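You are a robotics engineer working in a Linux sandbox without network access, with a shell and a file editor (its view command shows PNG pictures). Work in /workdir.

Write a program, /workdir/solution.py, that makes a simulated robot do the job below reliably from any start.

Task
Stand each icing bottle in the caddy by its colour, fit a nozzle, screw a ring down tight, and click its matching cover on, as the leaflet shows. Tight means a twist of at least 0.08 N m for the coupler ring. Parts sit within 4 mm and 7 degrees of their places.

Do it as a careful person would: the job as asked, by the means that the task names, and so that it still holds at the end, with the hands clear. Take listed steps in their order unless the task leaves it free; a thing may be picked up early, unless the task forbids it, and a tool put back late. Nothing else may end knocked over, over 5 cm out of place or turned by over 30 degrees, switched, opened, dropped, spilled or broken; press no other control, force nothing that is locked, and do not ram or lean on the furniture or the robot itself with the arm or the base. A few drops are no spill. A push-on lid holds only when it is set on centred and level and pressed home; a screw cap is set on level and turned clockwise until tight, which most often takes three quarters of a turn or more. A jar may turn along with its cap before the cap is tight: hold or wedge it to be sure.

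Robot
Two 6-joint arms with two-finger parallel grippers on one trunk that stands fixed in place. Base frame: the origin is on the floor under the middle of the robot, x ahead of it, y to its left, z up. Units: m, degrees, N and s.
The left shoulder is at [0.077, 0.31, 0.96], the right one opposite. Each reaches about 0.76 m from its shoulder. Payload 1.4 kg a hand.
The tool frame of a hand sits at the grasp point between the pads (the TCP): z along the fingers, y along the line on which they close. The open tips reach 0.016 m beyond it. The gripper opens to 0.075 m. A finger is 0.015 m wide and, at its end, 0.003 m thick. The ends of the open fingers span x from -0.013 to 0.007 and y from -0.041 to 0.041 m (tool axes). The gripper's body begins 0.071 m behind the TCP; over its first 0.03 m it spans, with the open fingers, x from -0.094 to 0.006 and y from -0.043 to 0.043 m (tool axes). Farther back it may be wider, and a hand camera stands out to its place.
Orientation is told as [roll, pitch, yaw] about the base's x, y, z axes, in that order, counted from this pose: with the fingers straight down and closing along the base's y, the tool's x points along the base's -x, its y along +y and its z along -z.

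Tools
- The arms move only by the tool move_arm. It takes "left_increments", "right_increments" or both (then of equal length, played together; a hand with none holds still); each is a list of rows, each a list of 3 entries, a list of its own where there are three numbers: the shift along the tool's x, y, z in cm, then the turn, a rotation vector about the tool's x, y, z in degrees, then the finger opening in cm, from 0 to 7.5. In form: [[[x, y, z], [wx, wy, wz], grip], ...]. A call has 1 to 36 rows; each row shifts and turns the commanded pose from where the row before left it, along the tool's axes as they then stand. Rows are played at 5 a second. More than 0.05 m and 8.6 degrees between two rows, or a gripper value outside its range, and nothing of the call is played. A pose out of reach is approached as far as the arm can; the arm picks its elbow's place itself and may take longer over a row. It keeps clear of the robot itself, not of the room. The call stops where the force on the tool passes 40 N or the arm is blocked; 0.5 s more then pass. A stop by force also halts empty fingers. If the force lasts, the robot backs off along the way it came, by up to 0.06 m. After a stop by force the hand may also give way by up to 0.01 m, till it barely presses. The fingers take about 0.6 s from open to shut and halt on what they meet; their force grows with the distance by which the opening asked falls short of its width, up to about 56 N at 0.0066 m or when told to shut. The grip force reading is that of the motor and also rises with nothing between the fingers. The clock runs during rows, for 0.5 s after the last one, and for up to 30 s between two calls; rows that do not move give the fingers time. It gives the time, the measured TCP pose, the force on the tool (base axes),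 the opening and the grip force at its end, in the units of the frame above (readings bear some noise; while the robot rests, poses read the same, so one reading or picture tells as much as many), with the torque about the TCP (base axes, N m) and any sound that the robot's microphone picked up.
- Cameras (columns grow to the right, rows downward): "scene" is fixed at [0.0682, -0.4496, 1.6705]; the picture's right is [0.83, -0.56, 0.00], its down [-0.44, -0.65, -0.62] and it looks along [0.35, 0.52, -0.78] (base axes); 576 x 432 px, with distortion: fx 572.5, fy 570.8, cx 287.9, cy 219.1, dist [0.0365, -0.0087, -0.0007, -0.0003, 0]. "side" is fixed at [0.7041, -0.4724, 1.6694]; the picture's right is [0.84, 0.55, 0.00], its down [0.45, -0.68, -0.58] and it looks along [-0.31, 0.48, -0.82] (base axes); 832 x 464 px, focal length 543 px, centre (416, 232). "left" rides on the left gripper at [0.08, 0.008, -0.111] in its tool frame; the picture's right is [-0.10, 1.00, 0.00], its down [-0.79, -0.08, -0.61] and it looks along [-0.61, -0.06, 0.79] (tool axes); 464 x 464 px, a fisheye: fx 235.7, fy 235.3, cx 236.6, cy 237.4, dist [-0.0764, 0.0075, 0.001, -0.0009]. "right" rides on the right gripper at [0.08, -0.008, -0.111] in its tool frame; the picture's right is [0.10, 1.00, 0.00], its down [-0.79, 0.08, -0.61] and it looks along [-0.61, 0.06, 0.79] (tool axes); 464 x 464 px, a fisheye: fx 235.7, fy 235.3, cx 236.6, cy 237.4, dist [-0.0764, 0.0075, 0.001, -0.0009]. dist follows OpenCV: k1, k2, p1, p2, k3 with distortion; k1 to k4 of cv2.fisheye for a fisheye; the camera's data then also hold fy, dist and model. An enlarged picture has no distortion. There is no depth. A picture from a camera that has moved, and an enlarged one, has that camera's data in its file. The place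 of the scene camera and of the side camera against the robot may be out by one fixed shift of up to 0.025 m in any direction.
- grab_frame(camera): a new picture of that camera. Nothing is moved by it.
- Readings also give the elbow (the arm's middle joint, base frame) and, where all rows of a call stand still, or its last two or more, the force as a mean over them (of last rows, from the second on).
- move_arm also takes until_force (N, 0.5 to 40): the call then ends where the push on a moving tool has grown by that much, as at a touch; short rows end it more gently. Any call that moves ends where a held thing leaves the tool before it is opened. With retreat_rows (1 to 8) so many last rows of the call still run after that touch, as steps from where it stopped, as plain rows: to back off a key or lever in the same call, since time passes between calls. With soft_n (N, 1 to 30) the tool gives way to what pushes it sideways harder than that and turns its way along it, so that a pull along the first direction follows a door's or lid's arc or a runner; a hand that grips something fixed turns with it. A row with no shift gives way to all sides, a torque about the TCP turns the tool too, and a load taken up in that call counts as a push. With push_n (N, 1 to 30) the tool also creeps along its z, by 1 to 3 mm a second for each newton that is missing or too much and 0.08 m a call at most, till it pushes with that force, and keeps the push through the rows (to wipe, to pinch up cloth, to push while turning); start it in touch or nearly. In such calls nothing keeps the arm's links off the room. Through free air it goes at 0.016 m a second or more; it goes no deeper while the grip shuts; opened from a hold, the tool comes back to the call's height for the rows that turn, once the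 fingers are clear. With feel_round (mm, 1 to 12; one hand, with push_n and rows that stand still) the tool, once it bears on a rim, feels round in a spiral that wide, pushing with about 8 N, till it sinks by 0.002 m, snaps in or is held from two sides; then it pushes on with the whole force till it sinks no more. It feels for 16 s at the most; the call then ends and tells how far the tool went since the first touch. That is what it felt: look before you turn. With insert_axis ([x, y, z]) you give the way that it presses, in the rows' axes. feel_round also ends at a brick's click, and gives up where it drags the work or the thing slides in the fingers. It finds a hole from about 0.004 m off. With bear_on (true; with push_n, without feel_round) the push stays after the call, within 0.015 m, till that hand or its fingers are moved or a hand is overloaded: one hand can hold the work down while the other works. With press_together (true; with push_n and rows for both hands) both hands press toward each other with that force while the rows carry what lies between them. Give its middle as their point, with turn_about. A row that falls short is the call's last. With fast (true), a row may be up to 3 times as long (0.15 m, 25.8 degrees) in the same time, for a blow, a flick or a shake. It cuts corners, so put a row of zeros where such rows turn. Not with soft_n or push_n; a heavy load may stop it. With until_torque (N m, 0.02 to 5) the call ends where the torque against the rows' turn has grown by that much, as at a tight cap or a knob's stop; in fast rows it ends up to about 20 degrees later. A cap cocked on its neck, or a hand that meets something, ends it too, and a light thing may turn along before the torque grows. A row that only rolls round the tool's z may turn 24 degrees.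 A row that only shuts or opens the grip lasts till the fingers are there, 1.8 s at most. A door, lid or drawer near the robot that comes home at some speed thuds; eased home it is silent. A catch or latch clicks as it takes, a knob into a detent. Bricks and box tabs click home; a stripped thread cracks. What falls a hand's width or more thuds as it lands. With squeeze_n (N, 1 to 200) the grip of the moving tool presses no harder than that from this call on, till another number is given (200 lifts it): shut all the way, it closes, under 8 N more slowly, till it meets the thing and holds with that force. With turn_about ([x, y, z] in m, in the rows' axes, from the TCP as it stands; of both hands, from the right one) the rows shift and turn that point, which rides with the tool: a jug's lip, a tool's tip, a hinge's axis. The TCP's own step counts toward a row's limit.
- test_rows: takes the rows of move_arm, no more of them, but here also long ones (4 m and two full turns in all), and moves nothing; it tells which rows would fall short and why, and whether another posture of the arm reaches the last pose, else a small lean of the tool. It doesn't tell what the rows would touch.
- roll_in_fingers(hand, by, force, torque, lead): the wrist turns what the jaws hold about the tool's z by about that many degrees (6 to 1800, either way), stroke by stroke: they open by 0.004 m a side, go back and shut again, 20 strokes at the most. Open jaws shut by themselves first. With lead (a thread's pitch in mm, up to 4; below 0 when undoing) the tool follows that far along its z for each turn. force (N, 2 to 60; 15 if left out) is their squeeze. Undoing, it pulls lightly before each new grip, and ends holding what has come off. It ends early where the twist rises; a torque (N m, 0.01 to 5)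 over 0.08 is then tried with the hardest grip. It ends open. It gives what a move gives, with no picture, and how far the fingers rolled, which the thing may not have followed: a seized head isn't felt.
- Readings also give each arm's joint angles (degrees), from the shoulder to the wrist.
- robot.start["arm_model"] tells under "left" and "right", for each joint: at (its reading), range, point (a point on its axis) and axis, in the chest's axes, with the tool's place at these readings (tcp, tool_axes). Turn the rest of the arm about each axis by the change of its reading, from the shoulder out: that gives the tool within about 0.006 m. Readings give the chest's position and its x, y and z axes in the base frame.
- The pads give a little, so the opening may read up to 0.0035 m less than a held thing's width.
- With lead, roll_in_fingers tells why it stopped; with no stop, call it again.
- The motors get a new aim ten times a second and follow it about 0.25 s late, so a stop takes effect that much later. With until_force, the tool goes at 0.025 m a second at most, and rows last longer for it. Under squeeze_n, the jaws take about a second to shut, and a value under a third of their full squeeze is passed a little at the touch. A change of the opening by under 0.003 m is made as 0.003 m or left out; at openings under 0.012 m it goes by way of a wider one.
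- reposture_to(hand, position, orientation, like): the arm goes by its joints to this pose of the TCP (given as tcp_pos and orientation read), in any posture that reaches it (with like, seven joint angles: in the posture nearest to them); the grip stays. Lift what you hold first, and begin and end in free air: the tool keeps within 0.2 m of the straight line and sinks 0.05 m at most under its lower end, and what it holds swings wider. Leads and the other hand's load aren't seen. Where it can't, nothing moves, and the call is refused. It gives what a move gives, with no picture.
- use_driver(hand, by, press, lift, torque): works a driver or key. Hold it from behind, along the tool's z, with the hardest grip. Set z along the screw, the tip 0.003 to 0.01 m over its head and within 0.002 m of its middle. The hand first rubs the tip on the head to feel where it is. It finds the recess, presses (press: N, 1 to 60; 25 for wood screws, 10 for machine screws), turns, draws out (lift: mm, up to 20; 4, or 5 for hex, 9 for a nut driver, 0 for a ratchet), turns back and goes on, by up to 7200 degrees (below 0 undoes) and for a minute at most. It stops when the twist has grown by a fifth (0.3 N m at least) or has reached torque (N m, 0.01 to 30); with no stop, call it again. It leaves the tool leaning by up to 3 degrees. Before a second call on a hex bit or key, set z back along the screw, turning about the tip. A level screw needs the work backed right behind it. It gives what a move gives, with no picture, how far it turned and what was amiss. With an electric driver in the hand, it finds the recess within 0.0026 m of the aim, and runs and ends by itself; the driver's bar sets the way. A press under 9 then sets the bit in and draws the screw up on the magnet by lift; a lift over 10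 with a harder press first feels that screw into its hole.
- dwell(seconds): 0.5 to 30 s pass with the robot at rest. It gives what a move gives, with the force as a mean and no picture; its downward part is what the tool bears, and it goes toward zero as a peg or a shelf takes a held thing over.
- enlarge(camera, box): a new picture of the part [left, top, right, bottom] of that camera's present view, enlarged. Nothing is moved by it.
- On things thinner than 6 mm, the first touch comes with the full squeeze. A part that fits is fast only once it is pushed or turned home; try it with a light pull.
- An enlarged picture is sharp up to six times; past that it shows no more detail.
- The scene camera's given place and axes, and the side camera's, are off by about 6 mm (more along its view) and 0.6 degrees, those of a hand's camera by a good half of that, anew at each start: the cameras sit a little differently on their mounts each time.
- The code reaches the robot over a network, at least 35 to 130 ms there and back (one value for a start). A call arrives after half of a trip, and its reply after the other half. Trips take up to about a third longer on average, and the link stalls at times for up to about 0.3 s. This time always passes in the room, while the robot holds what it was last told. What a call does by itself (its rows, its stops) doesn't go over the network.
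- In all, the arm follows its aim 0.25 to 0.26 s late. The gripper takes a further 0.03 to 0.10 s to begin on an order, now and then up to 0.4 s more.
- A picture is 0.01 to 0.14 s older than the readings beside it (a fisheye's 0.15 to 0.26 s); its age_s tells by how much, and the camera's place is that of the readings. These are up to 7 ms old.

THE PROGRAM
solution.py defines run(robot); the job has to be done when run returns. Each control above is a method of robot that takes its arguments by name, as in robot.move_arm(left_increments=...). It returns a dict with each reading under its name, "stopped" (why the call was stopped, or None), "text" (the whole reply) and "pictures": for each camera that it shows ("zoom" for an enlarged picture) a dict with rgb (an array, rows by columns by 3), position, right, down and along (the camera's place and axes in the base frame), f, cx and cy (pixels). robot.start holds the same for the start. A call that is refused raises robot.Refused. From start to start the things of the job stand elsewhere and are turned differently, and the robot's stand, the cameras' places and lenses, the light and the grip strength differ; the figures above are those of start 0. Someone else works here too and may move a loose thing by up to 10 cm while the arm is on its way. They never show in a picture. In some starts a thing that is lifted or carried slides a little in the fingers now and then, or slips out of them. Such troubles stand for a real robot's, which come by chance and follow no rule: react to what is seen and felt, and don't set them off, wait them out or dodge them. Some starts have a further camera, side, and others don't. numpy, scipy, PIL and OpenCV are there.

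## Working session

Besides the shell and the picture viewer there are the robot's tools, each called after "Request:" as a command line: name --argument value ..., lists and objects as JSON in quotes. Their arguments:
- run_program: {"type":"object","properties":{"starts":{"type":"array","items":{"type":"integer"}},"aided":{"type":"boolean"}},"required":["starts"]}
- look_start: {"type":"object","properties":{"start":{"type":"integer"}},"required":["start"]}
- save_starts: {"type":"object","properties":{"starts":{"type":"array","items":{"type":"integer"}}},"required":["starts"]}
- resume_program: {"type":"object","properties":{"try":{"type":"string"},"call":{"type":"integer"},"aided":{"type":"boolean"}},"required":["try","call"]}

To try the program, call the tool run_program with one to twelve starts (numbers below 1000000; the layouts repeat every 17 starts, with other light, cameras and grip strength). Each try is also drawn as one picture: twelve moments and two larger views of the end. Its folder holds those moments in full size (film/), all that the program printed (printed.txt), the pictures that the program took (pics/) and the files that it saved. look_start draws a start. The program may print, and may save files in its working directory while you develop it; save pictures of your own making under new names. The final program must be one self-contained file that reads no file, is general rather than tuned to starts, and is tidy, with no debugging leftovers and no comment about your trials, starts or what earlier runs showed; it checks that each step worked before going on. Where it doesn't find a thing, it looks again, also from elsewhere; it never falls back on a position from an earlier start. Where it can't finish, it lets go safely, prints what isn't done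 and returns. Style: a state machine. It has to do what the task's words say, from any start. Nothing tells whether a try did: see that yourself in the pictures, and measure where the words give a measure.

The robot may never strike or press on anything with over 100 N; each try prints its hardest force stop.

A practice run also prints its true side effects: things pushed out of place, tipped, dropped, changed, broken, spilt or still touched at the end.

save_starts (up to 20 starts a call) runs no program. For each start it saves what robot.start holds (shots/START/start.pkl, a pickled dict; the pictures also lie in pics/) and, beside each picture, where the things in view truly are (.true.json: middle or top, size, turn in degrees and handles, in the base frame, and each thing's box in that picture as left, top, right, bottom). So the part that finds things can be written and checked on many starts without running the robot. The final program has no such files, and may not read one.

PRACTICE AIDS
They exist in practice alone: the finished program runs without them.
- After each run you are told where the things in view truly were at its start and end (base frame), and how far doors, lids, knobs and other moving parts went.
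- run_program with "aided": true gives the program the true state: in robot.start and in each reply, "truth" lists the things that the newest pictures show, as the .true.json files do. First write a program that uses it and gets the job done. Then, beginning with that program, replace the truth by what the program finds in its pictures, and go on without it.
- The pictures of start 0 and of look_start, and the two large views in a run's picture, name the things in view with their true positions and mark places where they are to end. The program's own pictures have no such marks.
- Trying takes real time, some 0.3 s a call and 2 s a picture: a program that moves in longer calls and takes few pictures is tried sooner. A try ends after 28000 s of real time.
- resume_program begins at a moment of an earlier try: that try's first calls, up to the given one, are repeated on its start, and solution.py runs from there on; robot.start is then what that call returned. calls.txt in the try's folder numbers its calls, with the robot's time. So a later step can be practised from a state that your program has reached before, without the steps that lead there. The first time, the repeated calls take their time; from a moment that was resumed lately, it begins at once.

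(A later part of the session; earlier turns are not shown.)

```bash
cd /workdir && cat src/g_job.py
```

```text
# ---------------------------------------------------------------- the job

class Job:
    """The state machine. Each state is a method that does one step, checks it and returns the next state."""

    OUTLOOKS = (("left", [0.30, 0.33, 0.95], 0, 22), ("left", [0.38, 0.18, 0.96], -10, 30),
                ("right", [0.33, -0.20, 0.95], 15, 24))
    PITCH, THREAD = 2.5 * MM, 900 * DEG
    RING_DOWN = 74 * MM
    AMPLE_MARGIN = 3.5 * DEG
    AIMS = np.array([0, 0, 0, -2, 2]) * MM                  # outwards from the place, at each try
    SWINGS = np.array([0, 0, 30, -30, 0, 60, -60]) * DEG    # of the hand from the arm's bearing, at each try
    SEARCH_SWINGS = np.array([0, 50, -50]) * DEG            # the same, at each round of a search
    MOST_TRIES, MOST_TROUBLES = 12, 60

    def __init__(self, robot):
        self.world = World(robot)
        self.arm = self.world.left
        self.spotter = self.part = self.grasp = self.spot = self.step = None
        self.tries, self.searches, self.rightings, self.turned = Counter(), Counter(), Counter(), Counter()
        self.parked = set()
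        self.troubles, self.failures, self.hint = 0, 0, None

    def run(self):
        state = self.survey
        while state:
            try:
                state = state()
            except (Trouble, ValueError, cv2.error) as trouble:
                print(f"{state.__name__}: {trouble}")
                self.troubles += 1
                self.tries[self.step] += 1
                state = self.recover if self.troubles < self.MOST_TROUBLES + self.MOST_TRIES else self.finish

    # ---- what stands where

    def seated(self, shape, colour):
        """The part of that shape that sits on the stack of that colour, or None."""
        if shape is BOTTLE:
            return next((t for t in self.world.parts if t.holder is self.world.caddy and t.colour == colour), None)
        bottle = self.seated(BOTTLE, colour)
        return next((t for t in self.world.parts if bottle and t.holder is bottle and t.shape is shape), None)

    def done(self, shape, colour):
        part = self.seated(shape, colour)
        return part is not None and (part.fast or shape in (BOTTLE, NOZZLE))

    def open_steps(self):
        """The steps of the leaflet's earliest stage that are still to be done and can be."""
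        colours = range(4)
        for shape in PARTS:
            steps = [(shape, c) for c in colours if not self.done(shape, c) and self.tries[shape, c] < self.MOST_TRIES]
            if steps:
                return steps
            colours = [c for c in colours if self.done(shape, c)]
        return []

    def seat_of(self, shape, colour):
        """What carries the part of that step, and the part's place on it."""
        if shape is BOTTLE:
            return self.world.caddy, Pose([CADDY.HOLES[colour], 0, CADDY.FLOOR])
        return self.seated(BOTTLE, colour), Pose(UP * PARTS[shape].seat)

    def seat_site(self, shape, colour):
        carrier, place = self.seat_of(shape, colour)
        if not carrier.known:
            raise Trouble("the caddy is not where it was")
        return Site(shape, carrier.pose @ place, PARTS[shape].entry + 12 * MM, 30 if shape is COVER else 0)

    def destination(self):
        return self.spot or self.seat_site(*self.step)

    @staticmethod
    def site_of(part):
        if not part.known:
            raise Trouble(f"the {part} is not where it was")
        return Site(part.shape, part.pose, push=24 if part.holder else 0, wary=part.fallen)

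    # ---- moving and looking

    def planner(self, *least_margin):
        """A planner that comes from another side when the step has failed more than once."""
        return Planner(self.world, *least_margin, liked_swing=self.SWINGS[self.tries[self.step] % len(self.SWINGS)])

    def travel(self, arm, goal):
        """Takes one arm over the goal at travelling height, with the other one out of its way."""
        self.park(self.world.other(arm))
        self.parked.discard(arm)
        self.arm, self.spotter = arm, None
        arm.go(*Planner(self.world).route(arm, goal), rest=1)

    def park(self, arm):
        if arm not in self.parked:
            goal = hand_at([0.25, 0.46 * arm.sign, 0.96], attitude(0, 8 * DEG))
            arm.go(*Planner(self.world).route(arm, goal))
            self.parked.add(arm)

    def watch(self, point):
        """Sets the idle hand where its camera sees the point from the side, past its own fingers."""
        arm = self.world.other(self.arm)
        pinch = np.array([0.25, arm.sign * np.clip(arm.sign * point[1] + 0.36, 0.2, 0.46), 0.94])
        yaw = heading(point - pinch + [0.09, 0, 0]) + arm.sign * 40 * DEG
        self.parked.discard(arm)
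        arm.grip = 0.015
        arm.go(*Planner(self.world).route(arm, hand_at(pinch, attitude(yaw, 10 * DEG))), rest=1)
        self.spotter = arm

    def overlook(self, point, swing=0.0):
        """Puts the nearer hand's camera where it sees that point well, swung round it by that much if it can be."""
        arm = min(self.world.arms, key=lambda arm: arm.range(point) + (0 if arm is self.arm else 0.08))
        reach, yaw = np.clip(arm.range(point) - 0.09, 0.19, 0.46), arm.bearing(point)
        pinch = np.r_[(arm.chain.base + reach * flat(yaw))[:2], TRAVEL_Z + 0.01]
        pinch[0], arm.grip = max(pinch[0], 0.2), 0.075
        goal = hand_at(pinch, attitude(yaw, np.interp(reach, [0.19, 0.3, 0.46], [5, 22, 30]) * DEG))
        aside = goal.turned(swing * UP, point)
        self.travel(arm, aside if aside.p[0] > 0.2 and arm.margin(aside) > self.AMPLE_MARGIN else goal)
        return arm

    def look(self, point, radius, *needed):
        """Enlarged pictures round the point, which have to show the needed things. Tells how each thing fared."""
        outcomes = defaultdict(lambda: HIDDEN)
        for arm in filter(None, (self.arm, self.spotter)):
            for thing, outcome in self.world.see_all(arm, arm.photograph(point, radius)).items():
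                if outcomes[thing] == HIDDEN:
                    outcomes[thing] = outcome
        for thing in needed:
            if outcomes[thing] != SEEN:
                raise Trouble(f"the {thing} is not seen where it should be")
        return outcomes

    def glide(self, pose_at, start, end, step=4 * MM, true_to=None):
        """Moves through pose_at(gap) in small steps. Returns the gap that is left if something is in the way."""
        arm = self.arm
        for gap in np.linspace(start, end, int(np.ceil((start - end) / step - 0.01)) + 1)[1:]:
            if not arm.go(pose_at(gap), step=0.006):
                return (arm.pose.p - pose_at(0).p) @ unit(pose_at(1).p - pose_at(0).p)
        for _ in range(3 if true_to else 0):
            miss = arm.pose.apply(PINCH) - pose_at(end).apply(PINCH)
            if np.linalg.norm(miss * [1, 1, 0.4]) < true_to or not arm.go(pose_at(end)):
                break
        return None

    def sink(self, pose_at, gap):
        """Lowers the hand through pose_at(gap) till it is down or held up. Returns the gap that is left."""
        arm = self.arm
        while True:
            gap -= 3 * MM
            arm.follow(arm.readings_for([pose_at(gap)]), step=0.006)
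            left = (arm.pose.apply(PINCH) - pose_at(0).apply(PINCH))[2]
            if left < 1.4 * MM:
                return left
            if arm.blocked or left - gap > 6.5 * MM:
                arm.follow(arm.readings_for([pose_at(left)]), step=0.008)
                return left

    def holds(self, part):
        return -3.8 * MM < self.arm.opening - PARTS[part.shape].width < 1.0 * MM

    def check_hold(self):
        if not self.holds(self.part):
            raise Trouble(f"the {self.part} is not between the fingers")

    # ---- states: finding things and choosing the next step

    def survey(self):
        world = self.world
        for side, pinch, yaw, tilt in self.OUTLOOKS:
            arm = getattr(world, side)
            arm.grip = 0.075
            self.travel(arm, hand_at(pinch, attitude(yaw * DEG, tilt * DEG)))
            picture = arm.photograph()
            world.take_in(arm, picture)
        self.hint = world.small_parts_hint(arm, picture)
        return self.choose

    def likely_place(self, thing):
        """Where to begin looking: where the thing was last, or among its like."""
        for place in reversed(thing.losses):
            if not thing.misled_at(place):
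                return place
        small = thing.shape in (NOZZLE, RING, COVER)
        alike = [t.pose.p for t in self.world.known() if (t.shape in (NOZZLE, RING, COVER)) == small]
        if alike:
            return np.mean(alike, 0)
        return self.hint if small and self.hint is not None else WORK_AREA.mean(0) * [1, 0]

    def sought(self):
        return [thing for thing in self.world.unfound() if self.searches[thing] < len(self.SEARCH_SWINGS)]

    def search(self):
        """Looks the table over, patch by patch, outwards from where the thing is likely to be."""
        world, thing = self.world, self.sought()[0]
        self.searches[thing] += 1
        centre = np.r_[self.likely_place(thing)[:2], TRAY_Z]
        shifts = mesh(np.arange(-4, 5), np.arange(-8, 9), [0]) * 0.14 @ rot(self.searches[thing] * 0.5 * UP)
        patches = [centre + shift for shift in sorted(shifts, key=np.linalg.norm)]
        patches = [np.r_[max(patch[0], 0.27), patch[1:]] for patch in patches if in_work_area(patch)]
        for patch in filter(world.near_table, patches):
            arm = self.overlook(patch, self.SEARCH_SWINGS[self.searches[thing] - 1])
            world.take_in(arm, arm.photograph())
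            if thing.shape in (NOZZLE, RING, COVER):
                world.take_in(arm, arm.photograph(patch, 0.125))
            if thing.anchor is not None:
                self.searches[thing] = 0
                break
        return self.choose

    def choose(self):
        self.step = self.part = self.spot = None
        if self.troubles >= self.MOST_TROUBLES:
            return self.finish
        if self.sought():
            return self.search
        steps = sorted(self.open_steps(), key=self.tries.__getitem__)
        if not steps or not self.world.caddy.known:
            return self.finish
        for self.step in steps:
            self.part = self.seated(*self.step)
            if self.part:
                return self.screw
        right = self.world.right
        targets = {step: self.seat_site(*step) for step in steps}
        loose = [t for t in self.world.known() if t.shape is steps[0][0] and not t.holder]
        sources = {t: self.site_of(t) for t in loose if not t.fallen}
        pairs = [(step, part) for step in steps for part in sources if part.colour in (None, step[1])]
        pairs.sort(key=lambda pair: (self.tries[pair[0]], -right.range(targets[pair[0]].foot.p),
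                                     -right.range(pair[1].pose.p)))
        self.step = steps[0]
        for planner in (self.planner(self.AMPLE_MARGIN), self.planner()):
            for way in (planner.direct, planner.relay):
                for self.step, self.part in pairs:
                    self.grasp, self.spot = way(sources[self.part], targets[self.step])
                    if self.grasp:
                        return self.fetch
        self.step = steps[0]
        for self.part in loose:
            if self.part.fallen and self.rightings[self.part] < self.MOST_TRIES:
                self.rightings[self.part] += 1
                self.grasp, self.spot = Planner(self.world, self.AMPLE_MARGIN).righting(self.site_of(self.part))
                if self.grasp:
                    return self.fetch
        self.part = None
        for part in loose:
            if part.losses:
                part.lose()
        raise Trouble(f"there is no way to bring a {steps[0][0].name} to its place")

    # ---- states: bringing a part

    def reach_for(self):
        """Brings the open fingers round the part, looking three times on the way."""
        part, grasp, world = self.part, self.grasp, self.world
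        arm, shape, planned = grasp.arm, part.shape, part.pose.p
        arm.grip = PARTS[shape].opening
        self.travel(arm, self.site_of(part).standoff(grasp.hold, grasp.yaw))
        whole = shape is BOTTLE or part.holder
        world.take_in(arm, arm.photograph() if whole else arm.photograph(part.middle, 0.075))
        site = self.site_of(part)
        moved = np.linalg.norm(site.foot.p - planned) > 0.02
        if moved or not Planner(world).rate_yaw(arm, site, grasp.hold, grasp.yaw):
            raise Trouble(f"things have moved round the {part}")
        if shape is not BOTTLE:
            self.watch(part.middle)
        if not arm.go(site.standoff(grasp.hold, grasp.yaw), step=0.02, rest=1):
            raise Trouble(f"something is in the way over the {part}")

        def pose_at(gap):
            return self.site_of(part).tool(grasp.hold, grasp.yaw) @ Pose([0, 0, -gap])

        radius, gap = min(shape.span + 0.02, 0.06), np.linalg.norm(arm.pose.p - pose_at(0).p)
        if self.look(part.middle, radius)[part] != SEEN and not part.holder:
            part.lose()
            raise Trouble(f"the {part} is not where it was")
        left = self.glide(pose_at, gap, 5 * MM, step=9 * MM)
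        if left is None:
            if self.look(part.middle, radius)[part] == MISSING:
                raise Trouble(f"the {part} is not where it was")
            left = self.glide(pose_at, 5 * MM, 0, step=3 * MM, true_to=1.1 * MM)
        if left is not None:
            raise Trouble(f"the fingers are held up at the {part}")

    def fetch(self):
        self.reach_for()
        arm, part = self.arm, self.part
        arm.set_grip(0, squeeze_n=PARTS[part.shape].squeeze)
        self.check_hold()
        part.grip(arm, self.world.IN_HAND)
        self.failures, self.world.link.heard = 0, ""
        arm.go(arm.pose.shifted(UP * 0.022), step=0.008, rest=1)
        self.check_hold()
        self.look(part.middle, min(part.shape.span + 0.012, 0.06))
        return self.carry

    def carry(self):
        arm, part, site = self.arm, self.part, self.destination()
        self.grasp = self.planner().grasp(arm, site, part.own)
        if self.grasp is None:
            self.spot = Planner(self.world).resting_place(arm, part)
            if self.spot is None:
                raise Trouble(f"the {part} cannot be set down as it is held")
            return self.carry
        self.travel(arm, site.tool(part.own, self.grasp.yaw).shifted(site.rise * UP))
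        self.check_hold()
        self.world.take_in(arm, arm.photograph())
        moved = np.linalg.norm(self.destination().foot.p - site.foot.p) > 0.015
        if moved or not Planner(self.world).rate_yaw(arm, self.destination(), part.own, self.grasp.yaw):
            raise Trouble(f"things have moved where the {part} is to go")
        if self.spot:
            return self.set_down
        self.watch(site.foot.p)
        return self.lower

    def lower(self):
        """Lines the held part up with its place by sight and lowers it till it rests there."""
        arm, part, entry = self.arm, self.part, PARTS[self.part.shape].entry
        aim = self.AIMS[self.tries[self.step] % len(self.AIMS)] * flat(self.grasp.yaw)

        def pose_at(gap):
            return self.destination().tool(part.own, self.grasp.yaw).shifted(aim + gap * UP)

        def line_up(gap, *needed):
            for _ in range(3):
                self.check_hold()
                low, high = self.destination().foot.p - UP * 0.02, part.pose.apply(UP * min(part.shape.height, 0.06))
                self.look((low + high) / 2, np.linalg.norm(high - low) / 2 + 0.022, part, *needed)
                miss = arm.pose.apply(PINCH) - pose_at(gap).apply(PINCH)
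                if np.linalg.norm(miss[:2]) < 3 * MM or not arm.go(pose_at(gap), step=0.006):
                    break

        gap, left = entry + 14 * MM, None
        if not arm.go(pose_at(gap + 4 * MM), pose_at(gap), step=0.015, rest=1):
            raise Trouble(f"something is in the way under the {part}")
        line_up(gap, self.seat_of(*self.step)[0])
        for stop in [entry + 5 * MM] + [12 * MM] * int(entry > 30 * MM):
            left = self.glide(pose_at, gap, stop, step=3.5 * MM) if left is None else left
            if left is None:
                line_up(stop)
                gap = stop - 3 * MM
                left = self.glide(pose_at, stop, gap, true_to=1.0 * MM)
        left = self.sink(pose_at, gap) if left is None else left
        if left > 3.5 * MM:
            raise Trouble(f"the {part} is held up {left / MM:.0f} mm over its place")
        return self.press if part.shape is COVER else self.release

    def set_down(self):
        """Lowers the held part onto the free spot till it rests there, to be taken anew."""
        part = self.part

        def pose_at(gap):
            return self.spot.tool(part.own, self.grasp.yaw).shifted(gap * UP)

        if self.arm.go(pose_at(28 * MM), pose_at(24 * MM), step=0.015, rest=1):
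            self.look(part.middle, part.shape.span + 0.025)
            self.sink(pose_at, 24 * MM)
        return self.release

    def release(self):
        arm, part, site = self.arm, self.part, self.destination()
        hold = part.own
        arm.set_grip(PARTS[part.shape].opening)
        if self.spot:
            part.put(site.foot, sigmas(2.5, 0.5, 0.5, 0))
        else:
            carrier, place = self.seat_of(*self.step)
            self.world.caddy.loosen(sigmas(0.7, 0, 0, 0.3))
            carrier.loosen(sigmas(0.7, 0, 0.2, 0))
            part.put(place, sigmas(1.3, 1.5, 2.5, 0), carrier)
        arm.go(arm.pose @ Pose([0, 0, -0.006]), site.standoff(hold, self.grasp.yaw), step=0.012, rest=1)
        if site.wary or abs(site.lean) > 30 * DEG:
            part.lose()
            return self.choose
        return self.inspect

    def inspect(self):
        """Checks that the part stands at its place."""
        part = self.part
        centre = part.middle if self.spot else part.pose.p + UP * (0.035 if part.shape is BOTTLE else -0.004)
        radius = 0.062 if part.shape is BOTTLE else 0.045
        if self.look(centre, radius)[part] != SEEN:
            self.overlook(centre)
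            self.watch(centre)
            if self.look(centre, radius)[part] != SEEN and not part.fast:
                part.lose()
                raise Trouble(f"the {part} is not seen where it was set down")
        if not self.spot:
            carrier, place = self.seat_of(*self.step)
            miss = part.own.p - place.p
            askew = np.linalg.norm(miss[:2]) > 3.2 * MM or abs(miss[2]) > 3 * MM or part.own.axis[2] < np.cos(5.5 * DEG)
            if askew and not part.fast:
                part.put(part.pose, sigmas(1.5, 1.5, 2, 0))
                raise Trouble(f"the {part} does not sit right")
            part.put(Pose(np.r_[part.own.p[:2], place.p[2]]), sigmas(0.5, 0.3, 0.4, 0), carrier)
        return self.choose

    # ---- states: fastening

    def bear(self, rest, force, asked):
        """Presses down from that reading till the force is felt, without creeping sideways.

        Returns the force that had to be asked for, and the shift that keeps the hand in its place.
        """
        arm, shift = self.arm, np.zeros(3)
        for _ in range(3):
            arm.follow([arm.pressing(rest.shifted(shift), asked)], step=0.007, rest=1)
            short, creep = force - arm.value("force")[2], arm.creep(rest)
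            if short < 2.0 and np.linalg.norm(creep) < 3 * MM:
                break
            asked, shift = asked + max(short, 0), shift - 0.7 * creep
        return asked, shift

    def press(self):
        """Pushes the held cover straight down, ever harder and with a grip to match, till it clicks."""
        arm, cover = self.arm, self.part
        aim = rest = arm.readings_for([self.destination().tool(cover.own, self.grasp.yaw)])[0]
        for asked in np.arange(4, 46, 3.0):
            force = arm.value("force")[2]
            if self.clicked() or force > 32.5:
                break
            if force > 20:
                arm.set_grip(0, squeeze_n=force + 8)
            if arm.play([arm.pressing(aim, asked)], step=0.004, rest=1):
                break
            aim = aim.shifted(-0.7 * arm.creep(rest))
        arm.play([rest], step=0.006, rest=1)
        if not self.clicked():
            raise Trouble(f"the {cover} does not click")
        return self.release

    def clicked(self):
        """Whether the held part is a cover that has been heard to go home, which makes it fast."""
        self.part.fast = self.part.shape is COVER and not self.spot and "snap" in self.world.link.heard
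        return self.part.fast

    def swing(self, start, end):
        """True tool poses that turn the hand about the ring from one yaw to another."""
        site, count = self.site_of(self.part), int(abs(end - start) / (7.6 * DEG)) + 1
        return [site.tool(self.grasp.hold, yaw) for yaw in np.linspace(start, end, count + 1)[1:]]

    def twist(self, angle, force, asked, **options):
        """One stroke: grips the ring, bears down, turns it clockwise and lets go.

        Returns how far the hand turned, whether the torque stopped it, and the push that had to be asked for.
        """
        arm, ring = self.arm, self.part
        arm.set_grip(0, squeeze_n=200 if force > 15 else 28)
        self.check_hold()
        start, centre = arm.pose, ring.middle
        sink = min(self.PITCH / (2 * np.pi), max(ring.own.p[2] - self.RING_DOWN, 0) / angle) * UP

        def readings_at(turns):
            return arm.readings_for([start.turned(-turn * UP, centre).shifted(-turn * sink) for turn in turns])

        path = readings_at(np.linspace(0, angle, int(angle / (7 * DEG)) + 2))
        asked, shift = self.bear(path[0], force, asked)
        flexed = path[0].twist_to(arm.read)
        stop = arm.play([arm.pressing(read.shifted(shift), asked) for read in path[1:]], **options)
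        if stop and "torque" not in stop:
            raise Trouble(f"the {arm.side} arm stopped: {stop}")
        turned = -rotvec(arm.pose.R @ start.R.T)[2]
        rest = readings_at([turned])[0] if stop else path[-1]
        if stop:
            # The stop makes the flexed hand's reading the command, so the arm springs outwards with the bottle.
            arm.command = rest.nudged(flexed)
            arm.play([rest], step=0.009, rest=1)
            arm.command = arm.read
        arm.play([rest], step=0.009)
        arm.set_grip(PARTS[RING].width + 11 * MM)
        ring.anchor = ring.anchor.shifted(-turned * sink)
        ring.loosen(sigmas(0.05, 0.3, 0.1, 0))
        ring.holder.loosen(sigmas(0.6, 0, 0.1, 0))
        self.world.caddy.loosen(sigmas(0.5, 0, 0, 0.15))
        return turned, stop is not None, asked

    def screw(self):
        """Runs the ring down its thread, then turns it till it resists, bearing down so that the bottle stays."""
        ring = self.part
        self.grasp, first, last = self.planner(self.AMPLE_MARGIN).stroke(self.site_of(ring))
        if self.grasp is None or first - last < 14 * DEG:
            raise Trouble("no hand can turn the ring")
        self.reach_for()
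        arm, yaw, asked, stops, strokes = self.arm, self.grasp.yaw, {}, 0, 0
        while stops < 3:
            if self.turned[ring] > 2.2 * self.THREAD:
                self.turned[ring] = self.THREAD
                raise Trouble("the ring does not come tight")
            arm.go(*self.swing(yaw, first))
            if strokes % 2:
                self.look(ring.pose.p, 0.04)
            self.glide(lambda gap: self.site_of(ring).tool(self.grasp.hold, first), 0, 0, true_to=1.0 * MM)
            force, options = 12, {}
            if self.turned[ring] > self.THREAD - 70 * DEG:
                force = 20 + 3 * int(np.clip((self.turned[ring] - self.THREAD) / (150 * DEG), 0, 2))
                options = {"until_torque": 0.12 if stops < 2 else 0.26}
            angle = first - last if stops < 2 else min(first - last, 45 * DEG)
            turned, stopped, asked[force] = self.twist(angle, force, asked.get(force, force), **options)
            stops = stops + 1 if stopped or stops == 2 else 0
            self.turned[ring] += turned
            yaw, strokes = first - turned, strokes + 1
        arm.go(*self.swing(yaw, self.grasp.yaw))
        arm.grip = PARTS[RING].opening
        arm.go(self.site_of(ring).standoff(self.grasp.hold, self.grasp.yaw), step=0.012, rest=1)
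        ring.loosen(sigmas(0.3, 1.5, 2, 0))
        self.look(ring.pose.p, 0.045, ring)
        if ring.own.p[2] > self.RING_DOWN + 2 * MM or ring.own.axis[2] < np.cos(5.5 * DEG):
            raise Trouble("the ring resists before it is down")
        ring.fast = True
        return self.choose

    # ---- states: trouble and the end

    def recover(self):
        """Gets the hand out of whatever went wrong, with the part if it still has it."""
        arm, part = self.arm, self.part
        arm.play([arm.read], step=0.008)
        if part and part.holder is arm:
            if self.holds(part):
                if self.clicked():
                    return self.release
                part.loosen(self.world.KNOCK)
                self.failures += 1
                if self.failures >= 2 or self.troubles >= self.MOST_TROUBLES:
                    self.spot = Planner(self.world).resting_place(arm, part)
                if self.failures < self.MOST_TRIES:
                    return self.carry
                arm.play([arm.read.shifted((TABLE_Z - part.pose.p[2]) * UP)], step=0.005, until_force=8)
            part.lose()
        elif part and part.known and not part.holder:
            part.loosen(sigmas(2, 0.5, 0.5, 0))
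        if arm.grip < 0.01 and arm.opening > 3 * MM:
            arm.set_grip(min(arm.opening + 15 * MM, 0.075))
        if arm.pose.p[2] < TRAVEL_Z - 0.02:
            arm.play([arm.read @ Pose([0, 0, -0.03])], step=0.012, rest=1)
        return self.choose

    def finish(self):
        for arm in sorted(self.world.arms, key=lambda arm: arm is not self.arm):
            try:
                self.park(arm)
            except Trouble as trouble:
                print(f"finish: {trouble}")
        undone = [f"{shape.name} of the {COLOUR_NAMES[c]} stack" for shape in PARTS for c in range(4)
                  if not self.done(shape, c)]
        print("Not done: " + ", ".join(undone) if undone else "All four bottles are fitted.")
        return None


def run(robot):
    Job(robot).run()
```

```bash
cd /workdir && cat src/f_plan.py; cat dev/x6.py dev/debug.py
```

```text
# ---------------------------------------------------------------- choosing arms, grasps and routes

TRAVEL_Z = 0.912


def hand_points(opening):
    """Points over the hand in the tool frame, and the room that each needs."""
    half, balls = opening / MM / 2, []
    for z in np.arange(16, -57, -6):
        thick = np.interp(z, [-56, -30, -10, 0, 16], [26, 15.7, 7.5, 5.7, 3])
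        back = min(-7, -8 - 0.92 * (12 - z))
        for x, y in ((6, 0), (6, thick), (back, 2), ((6 + back) / 2, 1 + thick / 2)):
            balls += [(x, half + y, z, 0), (x, -half - y, z, 0)]
    balls += [(x, y, z, 10) for x, y, z in mesh(np.linspace(-85, -3, 6), np.linspace(-34, 34, 5), [-76, -95])]
    balls += [(80, 0, -111, 24), (55, 0, -118, 16), (30, 0, -125, 16)]
    balls += [(-44, 0, -131, 45), (-83, 8, -166, 45), (-46, -9, -240, 45)]
    balls = np.array(balls) * MM
    return balls[:, :3], balls[:, 3] + 1.5 * MM + 0.035 * np.linalg.norm(balls[:, :3] - PINCH, axis=1)


def hold_for(shape, tilt, lean=0):
    """The pose, in the tool frame, of a part that is taken with the hand tilted; its top leans away from the hand."""

    def lowest(angle):
        return PARTS[shape].toe + (4 * np.cos(angle) + 6.5 * abs(np.sin(angle))) * MM

    stance = shape.leaning(lean)
    pinch = stance.apply(UP * max(PARTS[shape].pinch, lowest(tilt + lean)))
    pinch[2] = max(pinch[2], lowest(tilt))
    return hand_at(pinch, attitude(0, tilt)).inverse() @ stance


class Site:
    """Where a part's foot is taken from or set down.

    rise: how far it goes straight up from there; push: the force that it takes there; lean: how far its top
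    leans away from the hand when it is let go; swings: the hand's headings there, from the arm's bearing;
    wary: whether the hand may only come low over bare table.
    """

    SWINGS = np.array([0, 15, -15, 30, -30, 45, -45, 60, -60, 80, -80]) * DEG

    def __init__(self, shape, foot, rise=0.022, push=0, lean=0, swings=SWINGS, wary=False):
        self.shape, self.foot, self.rise, self.push = shape, foot, rise, push
        self.lean, self.swings, self.wary = lean, swings, wary

    def tool(self, hold, yaw):
        ground = Pose(self.foot.p, frame(self.foot.axis, flat(yaw + np.pi / 2)))
        return ground @ self.shape.leaning(self.lean) @ squared(hold).inverse()

    def standoff(self, hold, yaw):
        """The hand drawn back along its fingers till they are clear of the part."""
        back = self.shape.height - PARTS[self.shape].pinch + 16 * MM
        return self.tool(hold, yaw) @ Pose([0, 0, -back])


class Grasp:
    def __init__(self, arm, hold, yaw, score):
        self.arm, self.hold, self.yaw, self.score = arm, hold, yaw, score
        self.tilt = np.arctan2(-hold.axis[0], -hold.axis[2])


class Planner:
    """Rates hand poses against the arms' reach and the things as they stand now."""

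    TILTS = np.array([16, 8, 24, 0, 31, 37, 42, -9]) * DEG
    FALLEN_TILTS = np.array([50, 44, 40, 35, 30, 22, 10, 0, -12, -24]) * DEG     # with the wrist over the part's top

    def __init__(self, world, least_margin=2 * DEG, liked_swing=0):
        self.world, self.least_margin, self.liked_swing, self.rated = world, least_margin, liked_swing, {}
        self.solids = world.solids(*(part for part in world.parts if part.in_hand))

    def clearance(self, tool, hand, site=None):
        """The least spare room round the hand. Parts stacked at the site may be touched."""
        points, room = tool.apply(hand[0]), hand[1]
        least = (points[:, 2] - room - TRAY_Z - 5 * MM)[room > 3 * MM].min()
        for shape, pose in self.solids:
            local = pose.local(points)
            near = np.linalg.norm(local - shape.middle, axis=1) < shape.span + room + 0.015
            if shape in PARTS and site and np.linalg.norm((pose.p - site.foot.p)[:2]) < 0.012:
                continue
            near |= shape is LEAFLET
            if near.any():
                least = min(least, (shape.distance(local[near]) - room[near]).min())
        return least

    def rate(self, arm, site, poses, hand):
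        """A score of up to 2 for these poses, or None if one of them won't do."""
        margin = room = 1.0
        for pose in poses:
            margin = min(margin, arm.margin(pose, site.push if pose is poses[0] else 0))
            if margin < self.least_margin:
                return None
        for pose in poses + [poses[0].nudged(poses[0].twist_to(poses[-1]) / 2)]:
            room = min(room, self.clearance(pose, hand, site))
            if room < 0:
                return None
        return min(margin / (14 * DEG), 1) + min(room / (6 * MM), 1)

    def rate_yaw(self, arm, site, hold, yaw):
        tool, (points, room) = site.tool(hold, yaw), hand_points(PARTS[site.shape].opening)
        body = tool.apply(points)
        if site.wary and not self.world.bare(body[(room > 0.01) & (body[:, 2] - room < TABLE_Z + 0.05)]).all():
            return None
        return self.rate(arm, site, [tool, tool.shifted(site.rise * UP), site.standoff(hold, yaw)], (points, room))

    def grasp(self, arm, site, hold):
        """The best way to have the part at the site with that hold, or None."""
        best = None
        if arm.range(site.foot.p) < 0.72:
            for swing in sorted(site.swings, key=lambda swing: abs(swing - self.liked_swing)):
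                cost = 0.5 * abs(swing - self.liked_swing)
                if best and best.score > 2 - cost:
                    break
                yaw = arm.bearing(site.foot.p) + swing
                score = self.rate_yaw(arm, site, hold, yaw)
                if score is not None and (best is None or score - cost > best.score):
                    best = Grasp(arm, hold, yaw, score - cost)
        return best

    def grasps(self, site):
        """The best grasp of an upright part at the site for each arm and tilt that has one."""
        if site not in self.rated:
            found = {(arm, tilt): self.grasp(arm, site, hold_for(site.shape, tilt))
                     for arm in self.world.arms for tilt in self.TILTS}
            self.rated[site] = {key: grasp for key, grasp in found.items() if grasp}
        return self.rated[site]

    def direct(self, source, target):
        """The grasp at the source that also serves best at the target, or None; it needs no spot between."""
        options = []
        for (arm, tilt), there in self.grasps(target).items():
            here = self.grasps(source).get((arm, tilt))
            if here:
                score = min(here.score, there.score) + 0.1 * (here.score + there.score) - 0.7 * abs(tilt - 15 * DEG)
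                options.append(Grasp(arm, here.hold, here.yaw, score))
        return max(options, key=lambda grasp: grasp.score, default=None), None

    def relay(self, source, target):
        """A grasp at the source, and a free spot from which the part can be taken anew for the target."""
        firsts, seconds = (sorted(self.grasps(site).values(), key=lambda g: -g.score) for site in (source, target))
        spots = self.world.free_spots()
        options = []
        for first in firsts[:4]:
            for second in seconds[:4]:
                misfit = sum(self.range_misfit(grasp, spots) for grasp in (first, second))
                misfit += 0.1 * np.linalg.norm(spots - source.foot.p, axis=1)
                for spot in spots[np.argsort(misfit)[:12:3]]:
                    site = Site(source.shape, Pose(spot))
                    legs = [self.grasp(grasp.arm, site, grasp.hold) for grasp in (first, second)]
                    if all(legs):
                        options.append((min(grasp.score for grasp in legs + [first, second]), first, site))
                        break
            if options and max(option[0] for option in options) > 1.3:
                break
        return max(options, key=lambda option: option[0], default=(0, None, None))[1:]

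    def fallen_grasps(self, site):
        """The grasps of a fallen part, the best first. One that lies on its side is taken across its axis."""
        axis, grasps = site.foot.axis, []
        for arm in self.world.arms:
            for side in (1, -1):
                swings = [wrap(heading(side * axis) - arm.bearing(site.foot.p))] if axis[2] > -0.9 else site.swings
                approach = Site(site.shape, site.foot, swings=swings, wary=True)
                grasps += [self.grasp(arm, approach, hold_for(site.shape, -side * tilt, side * angle_between(UP, axis)))
                           for tilt in self.FALLEN_TILTS]
        return sorted(filter(None, grasps), key=lambda g: 0.5 * abs(abs(g.tilt) - angle_between(UP, axis)) - g.score)

    def righting(self, source):
        """A grasp of a fallen part, and a free spot at which to let it go: upright, or else ready to be turned."""
        shape, grasps = source.shape, self.fallen_grasps(source)
        for rest in shape.rests:
            for lean in rest + np.arange(0, 0.75 * shape.topples(rest), 6 * DEG):
                for grasp in grasps:
                    spot = abs(abs(grasp.tilt) - lean) < 52 * DEG and self.turning_place(source, grasp, lean, rest > 0)
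                    if spot:
                        return grasp, spot
        return None, None

    def turning_place(self, source, grasp, lean, again):
        """A spot for the part at that lean, with the hand sideways on, where it tilts farthest; or None.

        If the part has to be turned again, there has to be room for that too.
        """
        arm, side, spots = grasp.arm, np.sign(grasp.tilt), self.world.free_spots()
        holds = [grasp.hold] + [hold_for(source.shape, (3 - 38 * side) * DEG, side * lean)] * int(again)
        misfit = np.abs(np.linalg.norm((spots - arm.chain.base)[:, :2], axis=1) - 0.37)
        spots = spots[np.argsort(misfit + 0.1 * np.linalg.norm(spots - source.foot.p, axis=1))[:100:4]]
        for swing in np.array([80, 60, -80, -60]) * np.copysign(DEG, wrap(grasp.yaw - arm.bearing(source.foot.p))):
            for spot in spots:
                site = Site(source.shape, Pose(spot), lean=side * lean, swings=[swing], wary=True)
                if all(self.grasp(arm, site, hold) for hold in holds):
                    return site
        return None

    @staticmethod
    def range_misfit(grasp, spots):
        """How far the spots lie from the range that suits the grasp's tilt."""
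        ranges = np.linalg.norm((spots - grasp.arm.chain.base)[:, :2], axis=1)
        return np.maximum(np.abs(ranges - 0.33 - 0.22 * np.clip(grasp.tilt, -0.16, 0.75)) - 0.05, 0)

    def resting_place(self, arm, part):
        """A free spot at which the arm can stand the part that it holds, leaning as little as may be; or None."""
        spots, grasp = self.world.free_spots(), Grasp(arm, part.own, 0, 0)
        misfit = self.range_misfit(grasp, spots) + 0.1 * np.linalg.norm(spots - part.pose.p, axis=1)
        for lean in np.sign(grasp.tilt) * np.array([0, 7, 14, 21, 35, 50, 90, 140]) * DEG:
            for spot in spots[np.argsort(misfit)[:60:4]]:
                site = Site(part.shape, Pose(spot), lean=lean)
                if self.grasp(arm, site, part.own):
                    return site
        return None

    def stroke(self, site):
        """The grasp that turns a ring farthest at a time with the elbow well bent, and its first and last yaw."""
        step, options = 7.5 * DEG, []
        hand = hand_points(PARTS[RING].opening)
        for (arm, tilt), grasp in self.grasps(site).items():
            ends, least_bend = [], min(39 * DEG, arm.posture(site.tool(grasp.hold, grasp.yaw))[2] - 7 * DEG)
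            for way in (step, -step):
                yaw = grasp.yaw
                while abs(yaw + way - grasp.yaw) < 62 * DEG:
                    tool = site.tool(grasp.hold, yaw + way)
                    if not self.rate(arm, site, [tool], hand) or arm.posture(tool)[2] < least_bend:
                        break
                    yaw += way
                ends.append(yaw)
            score = min(ends[0] - ends[1], 100 * DEG) + 0.3 * grasp.score - 0.8 * abs(tilt - 10 * DEG)
            options.append((score, grasp, *ends))
        return max(options, key=lambda option: option[0], default=(0, None, 0, 0))[1:]

    # ---- routes

    @staticmethod
    def within_reach(arm, pose):
        """The pose, tilted about the pinch as little as it takes to be in reach; or None."""
        pinch = pose.apply(PINCH)
        outwards = np.cross(flat(arm.bearing(pinch)), UP)
        for tilt in (0, 5, -5, 10, -10, 16, -16, 22, -22, 30, -30, 38):
            tilted = pose.turned(tilt * DEG * outwards, pinch)
            if arm.margin(tilted) > 2.5 * DEG:
                return tilted
        return None

    @staticmethod
    def arc(arm, start, goal, pull):
        """Poses that swing the hand round the arm's post from start to goal, drawn in by pull on the way."""
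        (a, b), base = (pose.apply(PINCH) for pose in (start, goal)), arm.chain.base
        sweep = wrap(arm.bearing(b) - arm.bearing(a))
        twist = rotvec(rot(-sweep * UP) @ goal.R @ start.R.T)
        count = int(max(np.linalg.norm(b - a) / 0.06, np.linalg.norm(twist) / (16 * DEG))) + 1
        poses = []
        for share in np.arange(1, count + 1) / count:
            radius = arm.range(a) + share * (arm.range(b) - arm.range(a)) - pull * np.sin(np.pi * share)
            pinch = base * [1, 1, 0] + radius * flat(arm.bearing(a) + share * sweep)
            pinch[2] = a[2] + share * (b[2] - a[2])
            poses.append(hand_at(pinch, rot(share * sweep * UP) @ rot(share * twist) @ start.R))
        return poses

    def route(self, arm, goal):
        """Poses that lift the hand to travelling height and bring it over the goal."""
        hand = hand_points(arm.grip)
        for part in self.world.parts:
            if part.holder is arm:
                rims = [Edges.circle(UP * z, r, ANY, 0.01).points for r, z in part.shape.outline]
                skin = part.own.apply(np.vstack(rims))
                hand = np.vstack([hand[0], skin]), np.r_[hand[1], np.full(len(skin), 3 * MM)]
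        for extra, pull in ((0, 0), (0, 0.06), (0.025, 0.03), (0.025, 0.12), (0.06, 0.08)):
            start, end = (pose.shifted(UP * max(TRAVEL_Z + extra - pose.apply(PINCH)[2], 0))
                          for pose in (arm.pose, goal))
            climb = start.p - arm.pose.p
            lift = [arm.pose.shifted(share * climb) for share in (0.35, 0.7, 1.0) if climb[2] > 0.004]
            poses = [self.within_reach(arm, pose) for pose in lift + self.arc(arm, start, end, pull)]
            if all(poses) and all(self.clearance(pose, hand) > 0 for pose in poses[len(lift):]):
                return poses
        raise Trouble(f"there is no clear way for the {arm.side} arm")


# dev only: drops some parts, then rights whatever has fallen
def dropper(job):
    w = job.world; rng = np.random.default_rng(int(abs(w.caddy.pose.p[0]) * 1e5) % 1000)
    def of(shape): return [p for p in w.parts if p.shape is shape]
    places = []; dropped = []
    for part in of(COVER)[:2] + of(RING)[:2] + of(NOZZLE)[:2] + of(BOTTLE)[:2]:
        try:
            if not part.known: continue
            job.part, job.spot, job.step = part, None, (part.shape, 0)
            gs = Planner(w).grasps(job.site_of(part))
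            if not gs: continue
            job.grasp = max(gs.values(), key=lambda g: g.score - abs(g.tilt - .25))
            job.fetch(); arm = job.arm
            spots = w.free_spots(); rg = np.linalg.norm((spots - arm.chain.base)[:, :2], axis=1)
            ok = (rg > .26) & (rg < .42) & (spots[:, 0] > .26) & (spots[:, 1] < .45)
            for q in places: ok &= np.linalg.norm((spots - q)[:, :2], axis=1) > .09
            p = spots[ok][rng.integers(ok.sum())] if ok.any() and len(places) % 3 != 2 else part.pose.p
            yaw = arm.bearing(p) + rng.uniform(-.9, .9)
            job.travel(arm, hand_at(np.r_[p[:2], TRAVEL_Z], attitude(yaw, job.grasp.tilt)))
            h = rng.uniform(.04, .07) + PARTS[part.shape].pinch
            arm.go(hand_at(np.r_[p[:2], TABLE_Z + h], attitude(yaw, job.grasp.tilt + rng.uniform(.3, .5))), step=.02)
            log('DROP', part, mm(p), mm(h))
            arm.set_grip(PARTS[part.shape].opening); part.lose(); places.append(p); job.searches[part] = 1
        except Trouble as t:
            log('T', t); job.recover()
    job.part = job.step = None; job.searches.clear(); job.dropped = True
_choose = Job.choose
def choose(self):
    if not getattr(self, 'dropped', False):
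        if self.sought(): return _choose(self)
        dropper(self)
    self.step = self.part = self.spot = None
    save(self, 'choose'); w = self.world
    log('== choose', [f'{p}{mm(p.middle[:2])}L{angle_between(UP, p.pose.axis) / DEG:.0f}' for p in w.parts if p.known and p.fallen], 'unfound', [str(t) for t in w.unfound()])
    if self.troubles > 14: return self.finish
    if self.sought() and self.searches[self.sought()[0]] < 2:
        if self.searches[self.sought()[0]] == 1:
            for t in self.sought()[1:]: self.searches[t] = max(self.searches[t], 2)
        return self.search
    for t in self.sought():
        if self.searches[t] >= 2: self.searches[t] = 3
    if self.sought(): return self.choose
    for self.part in w.parts:
        if self.part.known and self.part.fallen and self.rightings[self.part] < 5:
            self.rightings[self.part] += 1; self.step = (self.part.shape, 0)
            self.grasp, self.spot = Planner(w, self.AMPLE_MARGIN).righting(self.site_of(self.part))
            log('RIGHT', self.part, self.grasp and (self.grasp.arm.side, dg(self.grasp.tilt), dg(self.spot.lean), dg(self.spot.swings)))
            if self.grasp: return self.fetch
    self.part = None
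    return self.finish
Job.choose = choose


# ---- development hooks
import builtins, pickle, time, os
np.set_printoptions(precision=4, suppress=True, linewidth=200)
_LOG = open(os.environ.get('LOGTO', 'log.txt'), 'a')
_N = [0]; _REC = []; _TRUTH = [None]; _T0 = time.time()
def log(*a): builtins.print(*a, file=_LOG, flush=True)
def print(*a):
    log('PRINT', *a)
    if a[0].startswith(('All', 'Not')): builtins.print(*a)
def mm(v): return (np.asarray(v) * 1e3).round(1).tolist()
def dg(v): return (np.asarray(v) / DEG).round(1).tolist()
_call = Link.call
def _logged(self, control, **k):
    r = _call(self, control, **k); _N[0] += 1
    if control in ('grab_frame', 'enlarge'):
        _TRUTH[0] = r.get('truth'); return r
    for a in self.arms:
        if a.side + '_increments' in k or k.get('hand') == a.side:
            extra = [l for l in r['text'].split('\n') if not l.startswith(('left_', 'right_', 'clock', 'chest', 'left joints', 'right joints'))]
            a._line = (f"#{_N[0]} t{r['clock']} {a.side[0]} n{len(k.get(a.side + '_increments', []))}", {x: y for x, y in k.items() if 'increments' not in x} or '', mm(a.pose.apply(PINCH)), 'F', r[a.side + '_force'], 'T', r[a.side + '_wrist_torque'], 'o', round(a.opening * 1e3, 1), r[a.side + '_gripper_force'], r['stopped'] or '', extra or '')
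    return r
Link.call = _logged
_play = Arm.play
def _played(self, path, *a, **k):
    self._line = (); out = _play(self, path, *a, **k)
    log(*self._line, 'lag', mm(self.read.p - self.command.p))
    _REC.append((_N[0], self.side, self.q.copy(), self.command.p, self.command.R, self.read.p, self.read.R, self.value('force'), self.value('wrist_torque')))
    return out
Arm.play = _played
_update = Belief.update
def _updated(self, H, fit, floor): _update(self, H, fit, floor)
_fit = View.fit; _FITS = []
def _fitted(self, *a, **k):
    f = _fit(self, *a, **k); _FITS.append((self, f)); return f
View.fit = _fitted
_photo = Arm.photograph
def _photographed(self, *a):
    pic = _photo(self, *a); _flush(); pic.n = _N[0]; pic.draw = (255 * (pic.rgb[..., ::-1] / 255.) ** .7).astype(np.uint8).copy(); _PIC.append(pic); return pic
Arm.photograph = _photographed
_PIC = []
def _flush():
    while _PIC:
        pic = _PIC.pop(); os.makedirs('dbg', exist_ok=True); cv2.imwrite(f'dbg/{pic.n:04d}.jpg', pic.draw[::-1, ::-1], [1, 90])
_see = World.see
def _seen(self, arm, picture, thing, **k):
    del _FITS[:]; p0 = thing.pose; out = _see(self, arm, picture, thing, **k)
    fits = [(v, f) for v, f in _FITS if f]
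    if fits and hasattr(picture, 'draw'):
        v, f = fits[0]; best = max(fits, key=lambda x: x[1].quality)[1]
        if out != HIDDEN or thing.in_hand:
            p = thing.pose; e = ''
            if _TRUTH[0] and out == SEEN:
                c = [t for t in _TRUTH[0] if t['name'].endswith(thing.shape.name) or thing.shape is COVER and 'cover' in t['name']]
                c = [np.r_[t['centre'][:2], t['foot_top_z'][0]] - np.r_[thing.middle[:2], p.p[2]] for t in c]
                c = min(c, key=np.linalg.norm, default=None)
                if c is not None and np.linalg.norm(c) < .03: e = f'ERR{(-c * 1e3).round().astype(int).tolist()}'
            log(f"   see{arm.side[0]}#{picture.n} {thing}{'*' if thing.in_hand else ''} q" + '/'.join(f'{x.quality:.2f}' for _, x in fits), f"sh{f.share:.2f} n0 d", mm(f.pose.p - p0.p), dg(angle_between(f.pose.axis, p0.axis)), 'own', mm(thing.own.p), 'lean', dg(angle_between(p.axis, UP)), e, '' if out == SEEN else out.upper())
        for u in v.outline(thing.shape, (f if out == SEEN and len(fits) == 1 else best).pose, 5)[1]:
            x, y = np.round(u).astype(int); picture.draw[y, x] = {SEEN: (0, 255, 0), HIDDEN: (255, 255, 0), MISSING: (0, 0, 255)}[out]
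    return out
World.see = _seen
def _wrap(name):
    inner = getattr(Job, name)
    def state(self):
        if os.environ.get('CK', '1') == '1' and name in ('choose', 'lower', 'screw', 'search', 'recover'): save(self, name)
        g = self.grasp
        log(f'== {name} real{time.time() - _T0:.0f}', self.step and (self.step[0].name, COLOUR_NAMES[self.step[1]]), self.part or '',
            (g.arm.side, 'tilt', dg(np.arctan2(-g.hold.axis[0], -g.hold.axis[2])), 'yaw', dg(g.yaw), round(float(g.score), 2)) if g and name in ('fetch', 'lower') else '', self.spot and ('SPOT', mm(self.spot.foot.p)) or '')
        if STOP(self, name): _flush(); pickle.dump(_REC, open('rec.pkl', 'wb')); return None
        try: return inner(self)
        except Trouble: raise
        except Exception:
            import traceback; log('CRASH', traceback.format_exc()); builtins.print('CRASH'); return None
        finally:
            _flush()
            if name == 'finish': pickle.dump(_REC, open('rec.pkl', 'wb'))
    state.__name__ = name; setattr(Job, name, state)
for _n in ('survey', 'search', 'choose', 'fetch', 'carry', 'lower', 'set_down', 'release', 'inspect', 'press', 'press_on_top', 'screw', 'recover', 'finish', 'review', 'set_upright', 'unscrew'):
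    if hasattr(Job, _n): _wrap(_n)
def STOP(job, name): return False
class _P(pickle.Pickler):
    def persistent_id(s, o):
        if isinstance(o, type) and globals().get(o.__name__) is o: return 'g:' + o.__name__
        if isinstance(o, (Lathe, Block)): return 'g:' + o.name.upper()
        if o is s.robot: return 'robot'
def save(job, name):
    os.makedirs('ck', exist_ok=True); link = job.world.link; state = link.state
    link.state = {k: v for k, v in state.items() if k != 'pictures'}
    for a in job.world.arms: a.lens.soft = a.lens.rgb = a.lens.classes = None
    with open(f'ck/{_N[0]:04d}_{name}.ck', 'wb') as f:
        p = _P(f); p.robot = link.robot; p.dump((job, _N[0]))
    link.state = state
def load(robot, path):
    class U(pickle.Unpickler):
        def persistent_load(s, i): return robot if i == 'robot' else globals()[i[2:]]
    job, _N[0] = U(open(path, 'rb')).load(); job.__dict__.setdefault('rightings', Counter())
    for t in job.world.things:
        if not hasattr(t, 'losses'): t.losses = [] if t.last_place is None else [t.last_place]
    return job
def resume(robot, path):
    job = load(robot, path); job.survey = getattr(job, path.split('/')[-1][5:-3]); job.run()
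```

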